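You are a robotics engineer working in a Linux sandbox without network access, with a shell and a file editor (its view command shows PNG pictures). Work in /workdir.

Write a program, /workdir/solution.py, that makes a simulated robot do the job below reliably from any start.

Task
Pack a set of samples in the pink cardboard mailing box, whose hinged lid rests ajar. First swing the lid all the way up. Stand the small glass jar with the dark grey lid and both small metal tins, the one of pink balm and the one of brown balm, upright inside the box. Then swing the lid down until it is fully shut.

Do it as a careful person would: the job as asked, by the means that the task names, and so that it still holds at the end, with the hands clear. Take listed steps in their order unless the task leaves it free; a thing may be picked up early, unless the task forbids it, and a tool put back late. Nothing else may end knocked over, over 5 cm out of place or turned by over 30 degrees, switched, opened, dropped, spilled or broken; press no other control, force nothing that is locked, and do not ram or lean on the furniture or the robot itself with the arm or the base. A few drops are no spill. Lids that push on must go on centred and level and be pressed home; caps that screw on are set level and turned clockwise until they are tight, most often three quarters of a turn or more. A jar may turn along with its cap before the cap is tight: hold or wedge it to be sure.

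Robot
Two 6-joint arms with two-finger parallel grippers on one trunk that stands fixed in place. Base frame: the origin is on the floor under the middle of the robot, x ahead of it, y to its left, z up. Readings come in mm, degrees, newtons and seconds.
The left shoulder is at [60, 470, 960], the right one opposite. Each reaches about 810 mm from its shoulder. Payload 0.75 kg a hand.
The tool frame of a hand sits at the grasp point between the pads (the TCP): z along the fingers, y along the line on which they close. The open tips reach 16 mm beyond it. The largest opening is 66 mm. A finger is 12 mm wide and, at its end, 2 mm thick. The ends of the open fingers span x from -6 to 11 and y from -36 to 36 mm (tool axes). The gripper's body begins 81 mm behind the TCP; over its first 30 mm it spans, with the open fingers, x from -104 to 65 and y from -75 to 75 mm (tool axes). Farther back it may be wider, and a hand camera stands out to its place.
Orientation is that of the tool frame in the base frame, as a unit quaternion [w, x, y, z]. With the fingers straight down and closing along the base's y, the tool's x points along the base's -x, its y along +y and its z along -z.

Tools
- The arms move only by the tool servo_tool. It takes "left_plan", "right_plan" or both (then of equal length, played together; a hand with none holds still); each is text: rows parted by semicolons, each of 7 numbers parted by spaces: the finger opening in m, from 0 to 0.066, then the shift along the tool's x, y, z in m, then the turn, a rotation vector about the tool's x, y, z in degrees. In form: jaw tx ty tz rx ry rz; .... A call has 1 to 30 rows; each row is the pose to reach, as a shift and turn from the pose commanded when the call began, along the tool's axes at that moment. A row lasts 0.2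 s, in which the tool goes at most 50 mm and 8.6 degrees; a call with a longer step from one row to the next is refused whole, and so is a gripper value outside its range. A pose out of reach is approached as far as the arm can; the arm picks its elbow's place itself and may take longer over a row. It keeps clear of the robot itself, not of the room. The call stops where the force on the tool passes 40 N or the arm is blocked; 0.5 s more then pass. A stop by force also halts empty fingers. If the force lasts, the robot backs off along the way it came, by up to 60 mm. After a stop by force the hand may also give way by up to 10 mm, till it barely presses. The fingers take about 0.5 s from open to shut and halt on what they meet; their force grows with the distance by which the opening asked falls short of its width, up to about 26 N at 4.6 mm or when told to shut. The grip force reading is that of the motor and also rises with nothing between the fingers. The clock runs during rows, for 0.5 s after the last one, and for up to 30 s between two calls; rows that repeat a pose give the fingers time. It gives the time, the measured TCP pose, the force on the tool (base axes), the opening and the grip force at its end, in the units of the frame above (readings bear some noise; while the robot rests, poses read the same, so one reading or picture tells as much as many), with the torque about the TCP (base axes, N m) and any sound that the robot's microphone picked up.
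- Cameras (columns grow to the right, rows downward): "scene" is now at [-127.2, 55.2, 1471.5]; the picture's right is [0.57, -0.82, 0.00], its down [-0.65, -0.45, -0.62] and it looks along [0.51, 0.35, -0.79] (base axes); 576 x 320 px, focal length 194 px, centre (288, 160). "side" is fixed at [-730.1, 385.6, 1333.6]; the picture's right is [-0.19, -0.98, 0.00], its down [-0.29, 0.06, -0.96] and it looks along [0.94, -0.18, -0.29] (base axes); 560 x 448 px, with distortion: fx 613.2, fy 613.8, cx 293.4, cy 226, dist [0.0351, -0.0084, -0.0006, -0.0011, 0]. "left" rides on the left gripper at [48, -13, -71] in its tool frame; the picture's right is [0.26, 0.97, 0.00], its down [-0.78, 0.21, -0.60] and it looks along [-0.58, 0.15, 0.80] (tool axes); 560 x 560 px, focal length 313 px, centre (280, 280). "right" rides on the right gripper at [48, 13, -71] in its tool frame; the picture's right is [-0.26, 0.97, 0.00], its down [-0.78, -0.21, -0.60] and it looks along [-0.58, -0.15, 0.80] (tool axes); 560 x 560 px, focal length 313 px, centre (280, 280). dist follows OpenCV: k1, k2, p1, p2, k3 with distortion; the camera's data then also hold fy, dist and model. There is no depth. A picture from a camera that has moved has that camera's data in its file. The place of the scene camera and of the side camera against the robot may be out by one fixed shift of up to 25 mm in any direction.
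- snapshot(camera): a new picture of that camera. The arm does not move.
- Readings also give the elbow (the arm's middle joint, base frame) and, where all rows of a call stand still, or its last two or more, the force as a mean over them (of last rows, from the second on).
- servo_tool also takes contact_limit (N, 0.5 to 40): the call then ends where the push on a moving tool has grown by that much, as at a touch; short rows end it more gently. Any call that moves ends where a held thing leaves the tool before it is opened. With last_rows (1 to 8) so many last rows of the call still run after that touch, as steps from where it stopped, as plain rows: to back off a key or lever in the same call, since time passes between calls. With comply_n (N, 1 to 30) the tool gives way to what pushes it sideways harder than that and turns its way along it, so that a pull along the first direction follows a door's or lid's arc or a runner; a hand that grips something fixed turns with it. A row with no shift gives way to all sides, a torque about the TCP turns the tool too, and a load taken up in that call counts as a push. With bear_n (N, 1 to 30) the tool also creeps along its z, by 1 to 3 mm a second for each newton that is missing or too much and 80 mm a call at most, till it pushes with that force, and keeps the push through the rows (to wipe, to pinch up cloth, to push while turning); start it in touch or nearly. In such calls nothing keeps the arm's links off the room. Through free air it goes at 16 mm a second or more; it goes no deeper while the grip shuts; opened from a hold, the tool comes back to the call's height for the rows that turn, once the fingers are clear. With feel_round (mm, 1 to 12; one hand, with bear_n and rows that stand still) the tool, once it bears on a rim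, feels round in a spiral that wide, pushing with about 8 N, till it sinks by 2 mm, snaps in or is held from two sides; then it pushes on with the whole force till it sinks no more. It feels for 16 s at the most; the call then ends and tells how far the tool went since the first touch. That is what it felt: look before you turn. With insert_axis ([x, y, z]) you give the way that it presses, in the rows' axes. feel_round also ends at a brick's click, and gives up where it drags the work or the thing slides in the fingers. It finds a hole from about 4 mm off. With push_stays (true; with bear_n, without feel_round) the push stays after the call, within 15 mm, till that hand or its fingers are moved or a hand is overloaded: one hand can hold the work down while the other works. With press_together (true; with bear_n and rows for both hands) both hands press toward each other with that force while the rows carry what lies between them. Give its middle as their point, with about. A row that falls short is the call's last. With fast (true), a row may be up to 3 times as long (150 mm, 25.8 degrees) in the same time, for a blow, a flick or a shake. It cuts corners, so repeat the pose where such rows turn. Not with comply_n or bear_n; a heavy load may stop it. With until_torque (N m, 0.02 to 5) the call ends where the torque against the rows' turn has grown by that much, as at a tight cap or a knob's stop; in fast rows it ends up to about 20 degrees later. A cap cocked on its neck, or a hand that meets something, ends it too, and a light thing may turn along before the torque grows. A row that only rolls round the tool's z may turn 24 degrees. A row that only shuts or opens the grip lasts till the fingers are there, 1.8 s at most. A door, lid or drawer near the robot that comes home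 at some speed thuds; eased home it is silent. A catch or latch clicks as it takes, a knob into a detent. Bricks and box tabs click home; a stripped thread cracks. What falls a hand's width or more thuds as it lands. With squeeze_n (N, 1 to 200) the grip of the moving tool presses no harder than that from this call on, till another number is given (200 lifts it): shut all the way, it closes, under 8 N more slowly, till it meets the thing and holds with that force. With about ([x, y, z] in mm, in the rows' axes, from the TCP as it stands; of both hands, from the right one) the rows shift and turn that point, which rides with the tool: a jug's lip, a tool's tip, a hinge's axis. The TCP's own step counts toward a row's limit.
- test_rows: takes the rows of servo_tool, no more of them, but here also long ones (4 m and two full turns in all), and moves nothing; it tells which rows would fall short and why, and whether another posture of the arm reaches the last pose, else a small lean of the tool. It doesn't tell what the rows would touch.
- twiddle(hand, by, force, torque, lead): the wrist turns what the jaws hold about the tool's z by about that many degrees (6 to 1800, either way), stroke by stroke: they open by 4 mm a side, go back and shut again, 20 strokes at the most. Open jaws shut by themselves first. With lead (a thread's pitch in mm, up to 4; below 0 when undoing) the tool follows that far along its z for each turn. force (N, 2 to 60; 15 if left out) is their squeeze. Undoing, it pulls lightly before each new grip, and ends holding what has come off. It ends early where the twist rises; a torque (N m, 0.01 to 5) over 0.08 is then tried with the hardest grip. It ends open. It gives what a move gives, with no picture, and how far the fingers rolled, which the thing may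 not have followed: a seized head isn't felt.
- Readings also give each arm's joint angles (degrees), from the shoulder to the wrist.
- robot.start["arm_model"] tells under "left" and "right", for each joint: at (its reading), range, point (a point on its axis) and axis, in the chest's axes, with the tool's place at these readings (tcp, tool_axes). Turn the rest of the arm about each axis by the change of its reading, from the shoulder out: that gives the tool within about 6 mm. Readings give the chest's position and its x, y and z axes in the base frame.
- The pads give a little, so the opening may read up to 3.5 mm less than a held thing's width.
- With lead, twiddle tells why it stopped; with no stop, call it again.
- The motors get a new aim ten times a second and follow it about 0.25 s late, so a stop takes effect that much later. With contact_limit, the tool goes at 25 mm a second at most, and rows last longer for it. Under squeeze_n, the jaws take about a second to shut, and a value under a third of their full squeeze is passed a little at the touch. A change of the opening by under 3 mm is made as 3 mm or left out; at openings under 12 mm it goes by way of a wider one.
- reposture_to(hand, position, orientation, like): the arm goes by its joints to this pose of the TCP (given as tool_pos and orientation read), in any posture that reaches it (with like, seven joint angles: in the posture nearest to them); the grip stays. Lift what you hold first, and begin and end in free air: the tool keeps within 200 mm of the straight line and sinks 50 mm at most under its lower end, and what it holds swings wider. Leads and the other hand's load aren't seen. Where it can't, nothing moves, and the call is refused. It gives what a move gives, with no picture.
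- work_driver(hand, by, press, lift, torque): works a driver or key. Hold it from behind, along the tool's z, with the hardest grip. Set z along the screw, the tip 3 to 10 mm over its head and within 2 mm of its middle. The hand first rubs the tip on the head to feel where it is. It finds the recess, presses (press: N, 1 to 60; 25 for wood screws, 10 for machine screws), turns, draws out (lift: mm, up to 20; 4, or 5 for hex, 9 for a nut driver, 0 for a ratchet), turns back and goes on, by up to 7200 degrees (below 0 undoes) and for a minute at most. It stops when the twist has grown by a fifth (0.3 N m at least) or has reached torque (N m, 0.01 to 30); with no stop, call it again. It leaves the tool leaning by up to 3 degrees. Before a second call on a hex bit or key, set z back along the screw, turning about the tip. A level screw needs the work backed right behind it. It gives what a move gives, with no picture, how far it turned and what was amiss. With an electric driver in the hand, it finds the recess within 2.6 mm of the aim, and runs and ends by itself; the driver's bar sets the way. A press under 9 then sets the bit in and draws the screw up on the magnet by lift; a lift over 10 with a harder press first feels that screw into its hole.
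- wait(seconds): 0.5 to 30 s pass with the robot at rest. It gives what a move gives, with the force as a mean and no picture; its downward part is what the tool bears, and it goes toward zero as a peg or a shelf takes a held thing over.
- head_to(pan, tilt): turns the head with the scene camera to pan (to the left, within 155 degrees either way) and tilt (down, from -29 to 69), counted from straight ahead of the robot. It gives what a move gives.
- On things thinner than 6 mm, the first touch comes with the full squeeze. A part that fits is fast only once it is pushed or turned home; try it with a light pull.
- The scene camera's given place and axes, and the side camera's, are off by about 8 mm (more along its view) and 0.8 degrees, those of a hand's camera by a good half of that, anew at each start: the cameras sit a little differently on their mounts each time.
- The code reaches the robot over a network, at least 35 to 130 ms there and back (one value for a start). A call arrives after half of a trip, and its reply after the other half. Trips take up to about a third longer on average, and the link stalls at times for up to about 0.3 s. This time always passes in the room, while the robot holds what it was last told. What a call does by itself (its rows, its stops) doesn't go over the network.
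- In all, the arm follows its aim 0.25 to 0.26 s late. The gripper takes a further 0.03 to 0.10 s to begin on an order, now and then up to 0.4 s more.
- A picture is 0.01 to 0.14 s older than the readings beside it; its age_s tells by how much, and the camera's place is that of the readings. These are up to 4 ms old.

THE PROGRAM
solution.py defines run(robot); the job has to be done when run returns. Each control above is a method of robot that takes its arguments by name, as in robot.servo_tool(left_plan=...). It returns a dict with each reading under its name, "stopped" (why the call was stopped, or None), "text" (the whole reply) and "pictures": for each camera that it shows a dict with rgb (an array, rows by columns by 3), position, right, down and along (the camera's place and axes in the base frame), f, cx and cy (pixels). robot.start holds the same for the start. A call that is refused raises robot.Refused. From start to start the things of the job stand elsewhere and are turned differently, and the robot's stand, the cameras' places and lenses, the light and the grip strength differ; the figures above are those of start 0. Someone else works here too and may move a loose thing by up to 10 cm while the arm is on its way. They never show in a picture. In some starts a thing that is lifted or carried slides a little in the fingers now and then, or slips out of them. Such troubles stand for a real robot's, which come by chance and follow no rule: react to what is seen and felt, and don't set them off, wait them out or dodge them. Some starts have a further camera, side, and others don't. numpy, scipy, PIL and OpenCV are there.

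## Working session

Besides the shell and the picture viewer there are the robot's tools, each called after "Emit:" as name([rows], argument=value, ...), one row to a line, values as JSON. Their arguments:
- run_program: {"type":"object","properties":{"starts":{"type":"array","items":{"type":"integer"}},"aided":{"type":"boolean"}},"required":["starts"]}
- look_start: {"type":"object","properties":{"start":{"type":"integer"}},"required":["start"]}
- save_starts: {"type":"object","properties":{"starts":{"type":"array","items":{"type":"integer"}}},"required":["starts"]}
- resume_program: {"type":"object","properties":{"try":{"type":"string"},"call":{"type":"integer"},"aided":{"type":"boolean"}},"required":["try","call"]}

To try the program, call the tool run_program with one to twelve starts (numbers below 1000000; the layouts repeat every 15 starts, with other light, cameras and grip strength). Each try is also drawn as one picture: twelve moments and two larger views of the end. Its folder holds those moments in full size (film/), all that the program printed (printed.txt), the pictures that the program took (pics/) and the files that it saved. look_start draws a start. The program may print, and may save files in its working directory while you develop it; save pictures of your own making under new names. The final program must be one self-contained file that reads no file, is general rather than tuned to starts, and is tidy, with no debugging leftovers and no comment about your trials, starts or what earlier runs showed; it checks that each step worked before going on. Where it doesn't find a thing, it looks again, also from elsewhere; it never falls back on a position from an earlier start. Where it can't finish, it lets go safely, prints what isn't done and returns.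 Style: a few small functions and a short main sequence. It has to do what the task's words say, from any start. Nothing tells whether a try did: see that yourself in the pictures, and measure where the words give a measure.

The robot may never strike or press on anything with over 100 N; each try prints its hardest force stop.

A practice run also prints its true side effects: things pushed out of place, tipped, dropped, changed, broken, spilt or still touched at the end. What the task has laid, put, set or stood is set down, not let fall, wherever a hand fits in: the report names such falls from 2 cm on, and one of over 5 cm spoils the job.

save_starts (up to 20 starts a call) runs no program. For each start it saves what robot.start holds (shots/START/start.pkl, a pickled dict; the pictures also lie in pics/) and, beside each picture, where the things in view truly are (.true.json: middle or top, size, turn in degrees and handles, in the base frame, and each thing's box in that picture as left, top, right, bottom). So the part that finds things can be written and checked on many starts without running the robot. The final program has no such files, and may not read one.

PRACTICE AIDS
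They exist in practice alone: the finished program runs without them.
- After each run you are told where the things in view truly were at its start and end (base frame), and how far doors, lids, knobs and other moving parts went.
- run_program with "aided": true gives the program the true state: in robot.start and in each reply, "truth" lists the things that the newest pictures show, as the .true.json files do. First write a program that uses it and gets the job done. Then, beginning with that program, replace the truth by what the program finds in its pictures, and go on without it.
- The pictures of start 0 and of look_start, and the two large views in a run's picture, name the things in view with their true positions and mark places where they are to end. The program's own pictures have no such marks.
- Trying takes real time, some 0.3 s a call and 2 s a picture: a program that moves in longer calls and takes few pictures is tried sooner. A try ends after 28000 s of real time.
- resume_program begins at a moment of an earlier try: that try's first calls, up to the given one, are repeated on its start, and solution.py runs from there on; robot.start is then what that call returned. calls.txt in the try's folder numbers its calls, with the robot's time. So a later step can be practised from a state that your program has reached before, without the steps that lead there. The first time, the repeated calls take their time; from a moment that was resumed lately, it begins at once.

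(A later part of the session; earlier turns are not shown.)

```bash
cd /workdir && ls && cat build.sh && wc -l src/*.py
```

```text
__pycache__
build.sh
dev
pics
runs
shots
solution.py
src
start0
#!/bin/sh
# build.sh [dev]: with dev, the logging lines and the logger stay in
if [ "$1" = dev ]; then cat src/a_vision.py src/b_items.py src/d_arm.py src/e_job.py dev/tail.py > solution.py
else cat src/a_vision.py src/b_items.py src/d_arm.py src/e_job.py | grep -v '# DEV$' > solution.py; fi
python -m py_compile solution.py; wc -l solution.py
  315 src/a_vision.py
  137 src/b_items.py
  169 src/d_arm.py
  514 src/e_job.py
 1135 total
```

```bash
cd /workdir && grep -E '^toppled|^lying|^plan|^pick|TRUE (tin|one)|PRINT' runs/048_start338/dbg.txt | cut -c1-260 | head -80; cat runs/048_start338/printed.txt
```

```text
      TRUE tin0 [368. -17. 771.] 163.0 0
      TRUE tin1 [479. 172. 771.] 120.0 90
plan left tin of pink balm lean 15 room 24 [-0. -4.  3.]
pick 140 [-2.6 -1.   2.3]
pick 68 [-0.8  3.1 -0.2]
pick 24 [-0.4  1.2 -0.4]
      TRUE tin0 [369. -16. 867.] 163.0 1
      TRUE tin0 [370. -17. 881.] 163.0 1
      TRUE tin0 [396. 407. 886.] 144.0 3
      TRUE tin0 [400. 327. 888.] 144.0 3
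      TRUE tin0 [400. 326. 807.] 144.0 2
      TRUE tin0 [400. 326. 801.] 144.0 2
      TRUE tin0 [401. 328. 797.] 144.0 2
      TRUE tin0 [400. 325. 792.] 144.0 2
      TRUE tin0 [400. 328. 787.] 144.0 2
      TRUE tin0 [400. 326. 781.] 144.0 2
      TRUE tin0 [400. 329. 776.] 144.0 2
      TRUE tin0 [400. 327. 774.] 143.0 0
      TRUE tin0 [402. 327. 774.] 140.0 0
      TRUE tin0 [404. 326. 774.] 140.0 0
      TRUE tin0 [406. 325. 774.] 139.0 0
toppled? q1.01 [483.5 174.  785. ] 34.0
toppled q0.91 [482.5 159.  783. ] -2.0 [0.3 0.4 0.3 0.3 0.3 0.3 0.3 0.5 0.4 0.3 0.3] [5.1 5.1 5.1 5.2 5.2 5.2 5.1 5.1 5.1 5.1 5.2]
plan left tin of brown balm lean 0 room 15 [  27.4 -244.     4.2]
lying q0.77 [484.5 165.  798. ] 26.0
pick 140 [2. 6. 6.]
lying q0.66 [484.5 167.  801. ] 30.0
pick 68 [0. 2. 3.]
lying q0.61 [483.5 169.  795. ] 32.0
pick 24 [-1.  2. -6.]
      TRUE tin1 [476. 173. 843.] 118.0 90
      TRUE tin1 [476. 173. 850.] 118.0 91
      TRUE tin1 [434.  89. 848.] -173.0 88
      TRUE tin1 [434.  89. 802.] -171.0 88
      TRUE tin1 [436.  88. 796.] -172.0 88
      TRUE tin1 [435.  89. 790.] -172.0 88
      TRUE tin1 [436.  88. 784.] -173.0 88
      TRUE tin1 [435.  89. 777.] -171.0 88
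      TRUE tin1 [434.  90. 770.] -180.0 90
      TRUE tin1 [436.  89. 770.] -177.0 90
      TRUE tin1 [438.  87. 770.] -177.0 90
plan left tin of brown balm lean 8 room 25 [  0. -61.   3.]
pick 140 None
PRINT Trying again: the tin of brown balm is not where it was
plan left tin of brown balm lean 8 room 25 [  0. -61.   3.]
pick 140 None
PRINT Trying again: the tin of brown balm is not where it was
plan left tin of brown balm lean 0 room 20 [  0. -61.   3.]
pick 140 None
PRINT Trying again: the tin of brown balm is not where it was
toppled? q1.08 [440.5  83.3 788.4] -86.0
toppled q1.12 [440.5  73.3 786.4] 0.0 [3.6 3.9 3.4 3.7 3.5 3.6 3.8 2.3 1.1 2.9 3.5] [4.2 4.2 4.  4.1 4.2 4.2 4.1 4.2 4.3 3.9 4.1]
plan left tin of brown balm lean 55 room 14 [ -43.6 -349.3    6.5]
lying q1.07 [437.5  79.3 792. ] 94.0
pick 140 [-3.  6.  0.]
lying q0.88 [436.5  81.3 793. ] 94.0
pick 68 [-1.  2.  1.]
lying q0.68 [435.5  81.3 791. ] 99.0
pick 24 [-1.  0. -2.]
      TRUE tin1 [433.  76. 771.] -175.0 90
PRINT Trying again: the left arm was stopped: stopped in row 8 (left hand): the held thing left the tool; the commanded pose is now the measured one
plan left tin of brown balm lean 8 room 24 [  0. -61.   3.]
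pick 140 None
PRINT Trying again: the tin of brown balm is not where it was
plan left tin of brown balm lean 8 room 27 [  0. -61.   3.]
pick 140 None
PRINT Trying again: the tin of brown balm is not where it was
plan left tin of brown balm lean 8 room 23 [  0. -61.   3.]
pick 140 None
PRINT Trying again: the tin of brown balm is not where it was
plan left tin of brown balm lean 8 room 27 [  0. -61.   3.]
pick 140 None
PRINT Trying again: the tin of brown balm is not where it was
PRINT Not done not set upright in the box: tin of brown balm
Trying again: the tin of brown balm is not where it was
Trying again: the tin of brown balm is not where it was
Trying again: the tin of brown balm is not where it was
Trying again: the left arm was stopped: stopped in row 8 (left hand): the held thing left the tool; the commanded pose is now the measured one
Trying again: the tin of brown balm is not where it was
Trying again: the tin of brown balm is not where it was
Trying again: the tin of brown balm is not where it was
Trying again: the tin of brown balm is not where it was
Not done not set upright in the box: tin of brown balm
```

```bash
cd /workdir && cat src/e_job.py
```

```text
# ---------------------------------------------------------------- room for the hand

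GRIP_HEIGHT = 22.0                          # where the pads hold a sample, above its foot
PAD_MIDDLE = np.array([2.0, 0.0, 0.0])      # in the tool frame
SLIDE = 34.0                                # how far a sample may slide down and still be held
LOOK_Z = TABLE_Z + 255
AHEAD = np.array([280.0, 130.0])            # the middle of what a hand's picture shows beyond the fingers


@dataclass
class Scene:
    box: Box
    tops: dict              # the middle of the upper side of each sample that was seen
    mouths: dict            # the heading that a toppled tin's mouth faces
    clutter: np.ndarray

    def obstacles(self, but):
        """Points that fill the space under all that stands about, save one sample."""
        points = np.vstack([self.clutter, self.box.surface(),
                            *(thing.rim(top) for thing, top in self.tops.items() if thing != but)])
        points = (points[:, None] - np.arange(0, 300, 10)[:, None] * UP).reshape(-1, 3)
        return points[points[:, 2] > TABLE_Z + 15]


def hand_gap(points, pose, jaw):
    """About how far the hand, and the space behind it, stays from the points."""
    x, y, z = ((points - pose[0]) @ pose[1]).T
    y, back = np.abs(y), 14.4 - z
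    finger = [-back, jaw / 2 - y, 0.92 * (y - jaw / 2 - 2.2 - 0.43 * back), y - 75,
              x - 10 - 0.2 * back, 0.94 * (0.5 - 0.37 * back - x)]
    rail = [z + 81, y - 75, np.abs(x) - 35]
    camera = [z + 62, y - 28, x - 65, 32 - x]
    bracket = [z + 75 - 0.25 * x, y - 30, -104 - x, x]
    return min(np.max(part, 0).min(initial=99) for part in (finger, rail, camera, bracket))


def sample_gap(points, thing, foot):
    """How far a sample standing on foot, and the space above it, stays from the points."""
    return np.maximum(np.linalg.norm((points - foot)[:, :2], axis=1) - thing.radius, foot[2] - points[:, 2]).min()


def grip_pose(foot, axes, back=0.0):
    """The pose that holds a sample standing on foot, or that pose drawn back along the fingers."""
    return foot + GRIP_HEIGHT * UP - axes @ (PAD_MIDDLE + [0, 0, back]), axes


def choose_pose(arm, foot, leans, yaw, jaw, obstacles, turns=range(-180, 180, 15)):
    """The axes with most room for the hand at a sample's place, with their lean and that room."""
    near = obstacles[np.linalg.norm((obstacles - foot)[:, :2], axis=1) < 260]
    outward, options = heading_of(foot - arm.shoulder), []
    for heading in yaw + np.array(turns):
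        for lean in leans:
            tcp, axes = grip_pose(foot, tool(heading, lean))
            passed = tcp, tcp + 110 * UP, tcp - 110 * axes[:, 2]
            if abs(heading - outward) < 155 and all(arm.reaches(place, axes) for place in passed):
                room = hand_gap(near, (tcp, axes), jaw)
                cost = 0.2 * lean + 4 * (lean > 15) + 12 * (room < 3) + 0.02 * abs(heading - yaw + 90 * arm.side)
                options.append((min(room, 22) - cost, axes, lean, room))
    return max(options, key=lambda option: option[0], default=(0, None, 0, -99))[1:]


def choose_righting(arm, foot, mouth, obstacles):
    """The axes to grip a toppled tin with, the lean that then stands it up, and the room for that grip.

    Where that grip is not to be had, the tin is only laid elsewhere, turned another way."""
    axes, lean, room = choose_pose(arm, foot, (0, -15, -30, -40), mouth, OPEN, obstacles, (-360, 0, 360))
    if room > 0:
        return axes, min(90 + lean, 55), room
    return choose_pose(arm, foot, (0, 15, 30), mouth, OPEN, obstacles, (-360, -180, 0, 180, 360))


def choose_place(arm, thing, feet, margins, lean, yaw, obstacles):
    """The first of the feet with room to set the sample down, and the hand's axes; None if all are tight."""
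    for margin in margins:
        for foot in feet:
            if sample_gap(obstacles, thing, foot) > margin:
                axes, _, room = choose_pose(arm, foot, [lean], yaw, release_opening(thing), obstacles)
                if room > margin / 2:
                    return foot, axes
    return None


def slots(box, thing):
    """Places along the middle of the box's floor, first those that leave room for the other samples."""
    best = (56,) if thing == JAR else (-4, -61)
    row = sorted(range(66, -67, -1), key=lambda y: min(abs(y - b) for b in best))
    return [box.point([x, y, WALL]) for x in (0, -12, 12) for y in row[:9] + row[9::3]]


def release_opening(thing):
    return min(2 * thing.radius + 12, OPEN)


def route(arm, tcp, axes):
    """The poses on the way to a goal; in a long turn the wrist rolls through the middle of its range."""
    if angle_between(arm.axes, axes) < 120:
        return [(tcp, axes)]
    middle = (arm.tcp + tcp) / 2
    swing = heading_of(middle - arm.shoulder) - heading_of(np.cross(arm.axes[:, 1], UP))
    return [(middle, turn(0, 0, swing) @ arm.axes), (tcp, axes)]


def least_gap(arm, poses, obstacles, held):
    """How near the hand and what it holds come to the obstacles at these poses."""
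    gaps = [hand_gap(obstacles, pose, arm.opening) for pose in poses]
    hanging = [sample_gap(obstacles, held, tcp - (GRIP_HEIGHT + SLIDE) * UP) for tcp, _ in poses if held]
    return min(gaps + hanging)


def slant(arm, inward, obstacles, held):
    """A pose a little higher and, as far as there is room, by inward farther from the table's near edge."""
    here = arm.tcp, arm.axes
    needed = min(least_gap(arm, [here], obstacles, held) - 2, 12)
    for shift in np.arange(inward, 0, -5):
        above = arm.within_reach(arm.tcp + [shift, 0, 110], arm.axes)
        for rise in (30, 60, 90):
            pose = np.r_[above[:2], arm.tcp[2] + rise], arm.axes
            if least_gap(arm, spread_poses([here, pose], 80), obstacles, held) > needed:
                return pose
    return here


def travel(arm, goal, obstacles, held=None, inward=0.0):
    """Goes up and inward, then across to above goal, as low as is clear for the hand and what it holds."""
    def at(height, poses):
        return [(np.r_[tcp[:2], height], axes) for tcp, axes in poses]

    start, way = slant(arm, inward, obstacles, held), route(arm, *goal)
    path = spread_poses([start, *way], 100)
    heights = np.arange(max(goal[0][2], TABLE_Z + GRIP_HEIGHT + SLIDE + 15), LOOK_Z, 8)
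    height = next((z for z in heights if least_gap(arm, at(z, path), obstacles, held) > 15), LOOK_Z)
    dbg('travel inward', start[0] - arm.tcp, 'of %.0f, height %.0f' % (inward, height))  # DEV
    if arm.tcp[2] < height:
        arm.move(start, *at(max(height, start[0][2]), [start]), speed=70)
    if held:
        check_grip(arm, held)
    arm.move(*at(height, way))


def go_high(arm, tcp, axes):
    """Rises clear of everything, nearer to the shoulder where the reach asks for it, and goes to a high pose."""
    if arm.tcp[2] < TABLE_Z + 170:
        arm.move((np.r_[arm.tcp[:2], TABLE_Z + 130], arm.axes),
                 (arm.within_reach(np.r_[arm.tcp[:2], TABLE_Z + 210], arm.axes), arm.axes))
    arm.move(*route(arm, arm.within_reach(tcp, axes), axes), speed=150)


def park(arm):
    """Takes an arm that isn't needed to a high place ahead of its shoulder."""
    rest = arm.shoulder + [220, 0, 130]
    go_high(arm, np.r_[rest[0], arm.tcp[1] + np.clip(rest[1] - arm.tcp[1], -60, 60), rest[2] - 10], arm.axes)
    go_high(arm, rest, tool())


def feel_down(arm, tcp, axes, depth, speed=30.0, push=18.0):
    """Lowers the hand from tcp in short steps until a light push halts it or this one (N) slows it."""
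    height = tcp[2]
    for step in range(math.ceil(depth / 5)):
        before, height = arm.tcp[2], min(height, arm.tcp[2]) - 5
        with suppress(Trouble):
            arm.move((np.r_[tcp[:2], height], axes), speed=speed, pressing=True)
        sunk = before - arm.tcp[2]
        if step and ((sunk < 1.5 and arm.force > 14) or (sunk < 4.6 and arm.force > push)):
            break
    arm.move((arm.tcp, arm.axes), pressing=True)


# ---------------------------------------------------------------- looking

def look_from(arm, place, axes):
    """A picture from high above the place, or from as near to there as the arm gets."""
    with suppress(Trouble):
        go_high(arm, np.r_[place[:2], LOOK_Z], axes)
    return arm.look()


def find_box(arm, guess):
    """Measures the box from its left side, looking from elsewhere until it shows."""
    detours = [(-45, -20), (40, -35), (0, -170), (0, 170), (120, 0), (0, -330), (120, 200), (120, -200)]
    detour = (0, 0)
    for _ in range(12):
        view = look_from(arm, guess.point([detour[0] - 10, detour[1] + 135, 0]), tool(guess.yaw - 80, 20))
        found = locate_box(view, guess)
        if found and np.linalg.norm(found[0].foot - guess.foot) < 35 and np.linalg.norm(detour) < 80:
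            arm.tilt = found[1] @ arm.tilt
            return found[0], view.changed(axes=found[1] @ view.axes)
        if not (found or detours):
            break
        guess, detour = (found[0], (0, 0)) if found else (guess, detours.pop(0))
    raise Trouble("the box is not to be seen")


def recheck_box(view, box, span, tilt_spread):
    """The box as a close view shows it, which has to be within about span of where it was measured."""
    yaws = box.yaw + np.array([-3, 0, 3])
    guesses = [search_box(view, replace(box, foot=box.foot + rise * UP), span, yaws, [box.lid])
               for rise in (-14, -7, 0, 7, 14)]
    seen, _, quality, count = max((fit_box(view, guess, 2, tilt_spread) for guess in guesses),
                                  key=lambda fit: fit[2] * min(fit[3], 50))
    dbg('recheck', box.local(seen.foot), '%.1f q%.2f n%d' % (seen.yaw - box.yaw, quality, count))  # DEV
    if quality < 0.64 or count < 25:
        raise Trouble("the box is not where it was")
    return seen


def sweep(arm, start):
    """Views of the table from start on to the right, as far as the arm reaches."""
    places, axes = [np.r_[start[0], start[1] - way, LOOK_Z] for way in range(0, 900, 40)], tool(-80, 20)
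    return [look_from(arm, place, axes) for place in places if arm.reaches(place, axes)]


def spot_samples(views, floor):
    """The top of each sample that the views show standing: of its sightings, the most central one."""
    tops = {}
    for thing in SAMPLES:
        seen = []
        for view in views:
            top = find_sample(view, thing, view.on_plane(AHEAD, floor + thing.height), 200)
            if top is not None:
                seen.append(view.on_plane(view.project(top), floor + thing.height))
        if seen:
            tops[thing] = min(seen, key=lambda top: np.linalg.norm(seen - top, axis=1).sum())
    return tops


def spot_toppled(arm, views, box, tin):
    """The middle of the upper side of a tin that lies toppled, and the heading that its mouth faces; or None."""
    for view in views:
        view.hide(box.edges()[0])
    sightings = [find_lying(view, tin, view.on_plane(AHEAD, box.foot[2] + tin.height), 100) for view in views]
    quality, top, axis = max(sightings, key=lambda sighting: sighting[0])
    heading = axis + 180 * round((heading_of(top - arm.shoulder) - axis) / 180)
    dbg('toppled? q%.2f' % quality, top, heading)  # DEV
    if quality < 0.8:
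        return None
    view = look_from(arm, top + turn(0, 0, heading) @ [-150, 0, 0], tool(heading, 15))
    quality, top, axis = find_lying(view, tin, top, 28)
    off = (axis - heading + 90) % 180 - 90
    near_end = top + (DISC @ turn(0, 90, 0) * tin.face - [tin.height / 2, 0, tin.radius]) @ turn(0, 0, -heading)
    shows_balm = np.median(sample(view.red, view.project(near_end))) > 0.15
    dbg('toppled q%.2f' % quality, top, off, sample(view.red, view.project(near_end)) * 10, sample(view.light, view.project(near_end)))  # DEV
    return (top, heading + off + 180 * shows_balm) if quality > 0.7 and abs(off) < 25 else None


def survey(arm, box):
    """Finds the box, the samples and what stands about them, along further lanes while one is missing."""
    box, overview = find_box(arm, box)
    tops = {thing: top for thing, top in spot_samples([overview], box.foot[2] + WALL).items() if box.holds(top)}
    dbg('packed', {t.name[-10:]: box.local(p).round() for t, p in tops.items()})  # DEV
    points, first_views, mouths = np.empty((0, 3)), [], {}
    for lane in ((-15, 20), (-50, 330), (110, 330)):
        views = sweep(arm, box.foot + [*lane, 0]) if len(tops) < len(SAMPLES) else []
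        if len(views) > 2:
            found, tilt = find_clutter(views)
            views = [view.changed(axes=tilt @ view.axes) for view in views]
            tops = spot_samples(views, box.foot[2]) | tops
            if not first_views:
                # The first sweep also tells how the hand was truly headed when it measured the box.
                first_views, yaw = views, heading_of(tilt[:, 0])
                arm.tilt = turn(0, 0, yaw) @ arm.tilt
                box = Box(overview.tcp + turn(0, 0, yaw) @ (box.foot - overview.tcp), box.yaw + yaw, box.lid)
            points = np.vstack([points, found])
            dbg('survey', {t.name[-10:]: p.round() for t, p in tops.items()}, len(points), Rotation.from_matrix(tilt).as_rotvec(degrees=True), box.foot)  # DEV
    for tin in (PINK_TIN, BROWN_TIN):
        if first_views and tin not in tops and all(map(box.holds, tops.values())):
            toppled = spot_toppled(arm, first_views, box, tin)
            if toppled:
                tops[tin], mouths[tin] = toppled
    own = (np.abs(box.local(points)[:, :2]) < BOX_SIZE[:2] / 2 + 20).all(1)
    for thing, top in tops.items():
        own |= (np.linalg.norm((points - top)[:, :2], axis=1) < thing.radius + 16) & (points[:, 2] < top[2] + 45)
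    return Scene(box, tops, mouths, points[~own])


# ---------------------------------------------------------------- the samples' way into the box

def holds(arm):
    return arm.jaw == 0 and arm.opening > 34


def check_grip(arm, thing):
    if not holds(arm) or arm.opening > 2 * thing.radius + 4:
        raise Trouble(f"the {thing.name} is not in the fingers")


def pick(arm, thing, top, axes, obstacles, lying):
    """Closes in on the sample, looking again at each step, and grips it. Returns where it stood."""
    top = np.r_[top[:2], TABLE_Z + thing.height]
    travel(arm, grip_pose(top - thing.height * UP, axes, 140), obstacles)
    for back, span in ((140, 28), (68, 16), (24, 10)):
        arm.move(grip_pose(top - thing.height * UP, axes, back), speed=70)
        view = arm.look()
        if lying:
            quality, seen, _ = find_lying(view, thing, top, span)
            dbg('lying q%.2f' % quality, seen, _)  # DEV
            seen = seen if quality > 0.6 else None
        else:
            seen = find_sample(view, thing, top, span, least=0.65)
        dbg('pick', back, None if seen is None else seen - top)  # DEV
        if seen is not None and np.linalg.norm((seen - top)[:2]) < 1.5 * span:
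            top = seen
        elif back > 30 or not thing.has_colour(view, top):
            raise Trouble(f"the {thing.name} is not where it was")
    arm.move(grip_pose(top - thing.height * UP, axes), speed=40)
    arm.grip(0)
    check_grip(arm, thing)
    return np.r_[top[:2], arm.tcp[2] - GRIP_HEIGHT]


def carry(arm, thing, box, foot, axes, obstacles):
    """Takes the held sample to above foot, keeping it about as far in over the table as the box stands."""
    travel(arm, grip_pose(foot, axes), obstacles, thing, inward=min(box.foot[0] - 25 - arm.tcp[0], 35))


def set_down(arm, thing, foot, axes):
    """Lowers the held sample step by step until it is borne, lets go and lifts the hand off it."""
    tcp = grip_pose(foot, axes)[0]
    arm.move((tcp + SLIDE * UP, axes), speed=45, pressing=True)
    if arm.tcp[2] > tcp[2] + SLIDE + 12:
        raise Trouble(f"the {thing.name} met something on its way down")
    feel_down(arm, tcp + SLIDE * UP, axes, SLIDE + 20)
    arm.grip(release_opening(thing))
    arm.move((arm.tcp + 70 * UP, axes), speed=50)
    arm.jaw = OPEN


def aim_into_box(arm, thing, box, slot, axes, obstacles):
    """Carries the sample to where the camera has the whole box ahead, and measures the slot from there."""
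    lean = math.degrees(math.acos(min(-axes[2, 2], 1)))
    end = np.sign(box.local(box.foot + axes[:, 0])[1])
    carry(arm, thing, box, box.point([0, end * (56 + 1.5 * lean), WALL]), axes, obstacles)
    view = arm.look()
    held = arm.tcp + axes @ PAD_MIDDLE + RING * (thing.radius + 2) - GRIP_HEIGHT * UP
    view.hide(np.vstack([held - SLIDE * UP, held + thing.height * UP]))
    return recheck_box(view, box, 24, 1).point(box.local(slot))


def plan_move(arm, scene, thing, packed, least_room):
    """The axes to grip the sample with, and the foot and axes to set it down with; None if there is no room.

    What lies toppled or can only be gripped aslant or by the right arm goes toward a place that another has left."""
    box, obstacles, foot = scene.box, scene.obstacles(but=thing), np.r_[scene.tops[thing][:2], TABLE_Z]
    nearer = [place + share * (foot - place) for share in (0, 0.2, 0.4, 0.6) for place in packed.values()]
    if thing in scene.mouths:
        axes, lean, room = choose_righting(arm, foot, scene.mouths[thing], obstacles)
        inside, nearer = [], nearer + [foot]
    else:
        axes, lean, room = choose_pose(arm, foot, (0, 8, 15, 25, 35, 45), box.yaw, OPEN, obstacles)
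        inside = slots(box, thing) if arm.hand == "left" and lean <= 15 else []
    for feet, margins in ((inside, (7, 2)), (nearer, (28, 16, 7))) if room > least_room else ():
        place = choose_place(arm, thing, feet, margins, lean, box.yaw, obstacles)
        if place:
            dbg('plan', arm.hand, thing.name, 'lean', lean, 'room %.0f' % room, box.local(place[0]))  # DEV
            return axes, *place
    dbg('plan', arm.hand, thing.name, 'none; room %.0f' % room)  # DEV
    return None


def move_sample(arm, scene, thing, grip_axes, foot, axes):
    """Takes the sample to foot, or back to its place if the way fails. Returns where it stood."""
    obstacles = scene.obstacles(but=thing)
    stood = pick(arm, thing, scene.tops[thing], grip_axes, obstacles, thing in scene.mouths)
    try:
        if scene.box.holds(foot):
            foot = aim_into_box(arm, thing, scene.box, foot, axes, obstacles)
            arm.move((np.r_[grip_pose(foot, axes)[0][:2], arm.tcp[2]], axes), speed=80)
        else:
            foot = np.r_[foot[:2], stood[2]]
            carry(arm, thing, scene.box, foot, axes, obstacles)
        check_grip(arm, thing)
        set_down(arm, thing, foot, axes)
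    except Trouble:
        if holds(arm):
            carry(arm, thing, scene.box, stood, grip_axes, obstacles)
            set_down(arm, thing, stood, grip_axes)
        raise
    return stood


def fetch(arms, scene, thing, packed, least_room):
    """Moves the sample with the first arm that has room for it, and tells whether that worked."""
    for arm in arms:
        plan = plan_move(arm, scene, thing, packed, least_room)
        if plan:
            break
    else:
        return False
    try:
        if arm is not arms[0]:
            park(arms[0])
            go_high(arm, np.r_[scene.tops[thing][:2] - [60, 0], LOOK_Z + 60], tool())
        stood = move_sample(arm, scene, thing, *plan)
        if scene.box.holds(plan[1]):
            packed[thing] = stood
        return True
    except Trouble as trouble:
        print("Trying again:", trouble)
        let_go(arm)
        return False
    finally:
        if arm is not arms[0]:
            park(arm)


def let_go(arm):
    """Lowers what the hand still holds until it is borne, opens the fingers and draws them back."""
    with suppress(Trouble):
        if holds(arm):
            feel_down(arm, arm.tcp, arm.axes, arm.tcp[2] - TABLE_Z - GRIP_HEIGHT + 5)
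    with suppress(Trouble):
        if arm.opening > 25:
            arm.grip(OPEN)
        arm.move((arm.within_reach(arm.tcp + 50 * unit(UP - arm.axes[:, 2]), arm.axes), arm.axes), pressing=True)
        arm.grip(OPEN)


def pack(arms, box):
    """Brings in one sample after the other until all are seen standing in the box."""
    packed = {}             # where each sample that was set down in the box had stood
    failures = dict.fromkeys(SAMPLES, 0)
    for _ in range(20):
        scene = survey(arms[0], box)
        box = scene.box
        inside = [thing for thing, top in scene.tops.items() if box.holds(top)]
        missing = [thing for thing in SAMPLES if thing not in inside]
        if not missing:
            for thing in set(inside) - set(packed):
                print(f"The {thing.name} stands in the box, but may have fallen in.")
            return box
        standing = [thing for thing in missing if thing in scene.tops and failures[thing] < 8]
        if not standing:
            break
        thing = min(standing, key=lambda t: failures[t] // 2)
        if not fetch(arms, scene, thing, packed, -2 * np.clip(failures[thing] - 1, 0, 4)):
            failures[thing] += 1
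    raise Trouble("not set upright in the box: " + ", ".join(thing.name for thing in missing))


# ---------------------------------------------------------------- the lid

def open_lid(arm, box):
    """Slips the shut fingertips under the lid and pushes it along its arc to the stop."""
    def fingertips(angle, radius):
        return box.on_arc(angle, radius) - 16 * axes[:, 2], axes

    below = max(box.lid - 20, 9)
    for aside in (0, 15, -15, 30, -30, 45, -45):
        axes = tool(box.yaw, 45) @ turn(aside, 0, 0)
        if arm.reaches(*fingertips(below + 12, 195)):
            break
    arm.move(fingertips(max(below, 40), 230), fingertips(below + 12, 195))
    box = recheck_box(arm.look().changed(axes=arm.axes), box, 48, 3)
    arm.jaw = 0
    arm.move(fingertips(below, 170), fingertips(below, 124), speed=50)
    arm.move(*(fingertips(a, 122) for a in np.linspace(below, LID_OPEN + 3, 24)), speed=70, pressing=True)
    arm.move(fingertips(110, 120), fingertips(90, 190))
    arm.grip(OPEN)


def shut_lid(arm, box):
    """Straddles the lid's edge, pulls the lid over with the far finger and presses it down."""
    axes = tool(box.yaw - 90)
    while not arm.reaches(box.point(HINGE + [80, 0, 160]), axes) and axes[2, 2] < -0.95:
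        axes = turn(*box.point([0, -4, 0]) - box.foot) @ axes
    finger = axes @ [0, OPEN / 2, 16]

    def far_finger(angle):
        tip = box.on_arc(angle, LID_SIZE[0]) - 24 * UP if angle > 90 else box.on_arc(angle, 118)
        return tip - finger, axes

    first = min(box.lid, LID_OPEN) + 14 * (box.lid < 100)
    above = far_finger(first)[0] + box.point([24, 0, 0]) - box.foot
    arm.move((np.r_[above[:2], box.foot[2] + 235], axes))
    arm.move((above, axes), speed=70)
    arm.move(*(far_finger(a) for a in np.linspace(first, 9, 24)), speed=70, pressing=True)
    feel_down(arm, *far_finger(9), 40, speed=6, push=28)
    arm.move((arm.tcp + 60 * UP, axes), speed=60)


def swing_lid(arm, box, swing, goal, tolerance):
    """Swings the lid until it is seen at the goal angle."""
    for attempt in range(5):
        try:
            swing(arm, box)
        except Trouble as trouble:
            print("Trying again:", trouble)
            let_go(arm)
        box, _ = find_box(arm, replace(box, lid=goal))
        if abs(np.clip(box.lid, 0, LID_OPEN) - goal) < tolerance + 0.5 * attempt:
            return box
    raise Trouble(f"the lid stands at {box.lid:.0f} degrees")


def run(robot):
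    left, right = Arm(robot, "left"), Arm(robot, "right")
    to_do = ["open the lid", "pack the samples", "shut the lid"]
    try:
        right.settle()
        park(right)
        left.settle()
        box, _ = find_box(left, rough_box(left.look(), Box(np.r_[left.tcp[:2], TABLE_Z], 0.0, 0.0)))
        box = swing_lid(left, box, open_lid, LID_OPEN, 4)
        to_do.pop(0)
        box = pack((left, right), box)
        to_do.pop(0)
        swing_lid(left, box, shut_lid, 0.0, 1.5)
        print("Done: the samples stand in the box and its lid is shut.")
    except (Trouble, robot.Refused) as trouble:
        print(f"Not done: {', '.join(to_do)} ({trouble}).")
        with suppress(Trouble, robot.Refused):
            let_go(left)
            park(left)
```

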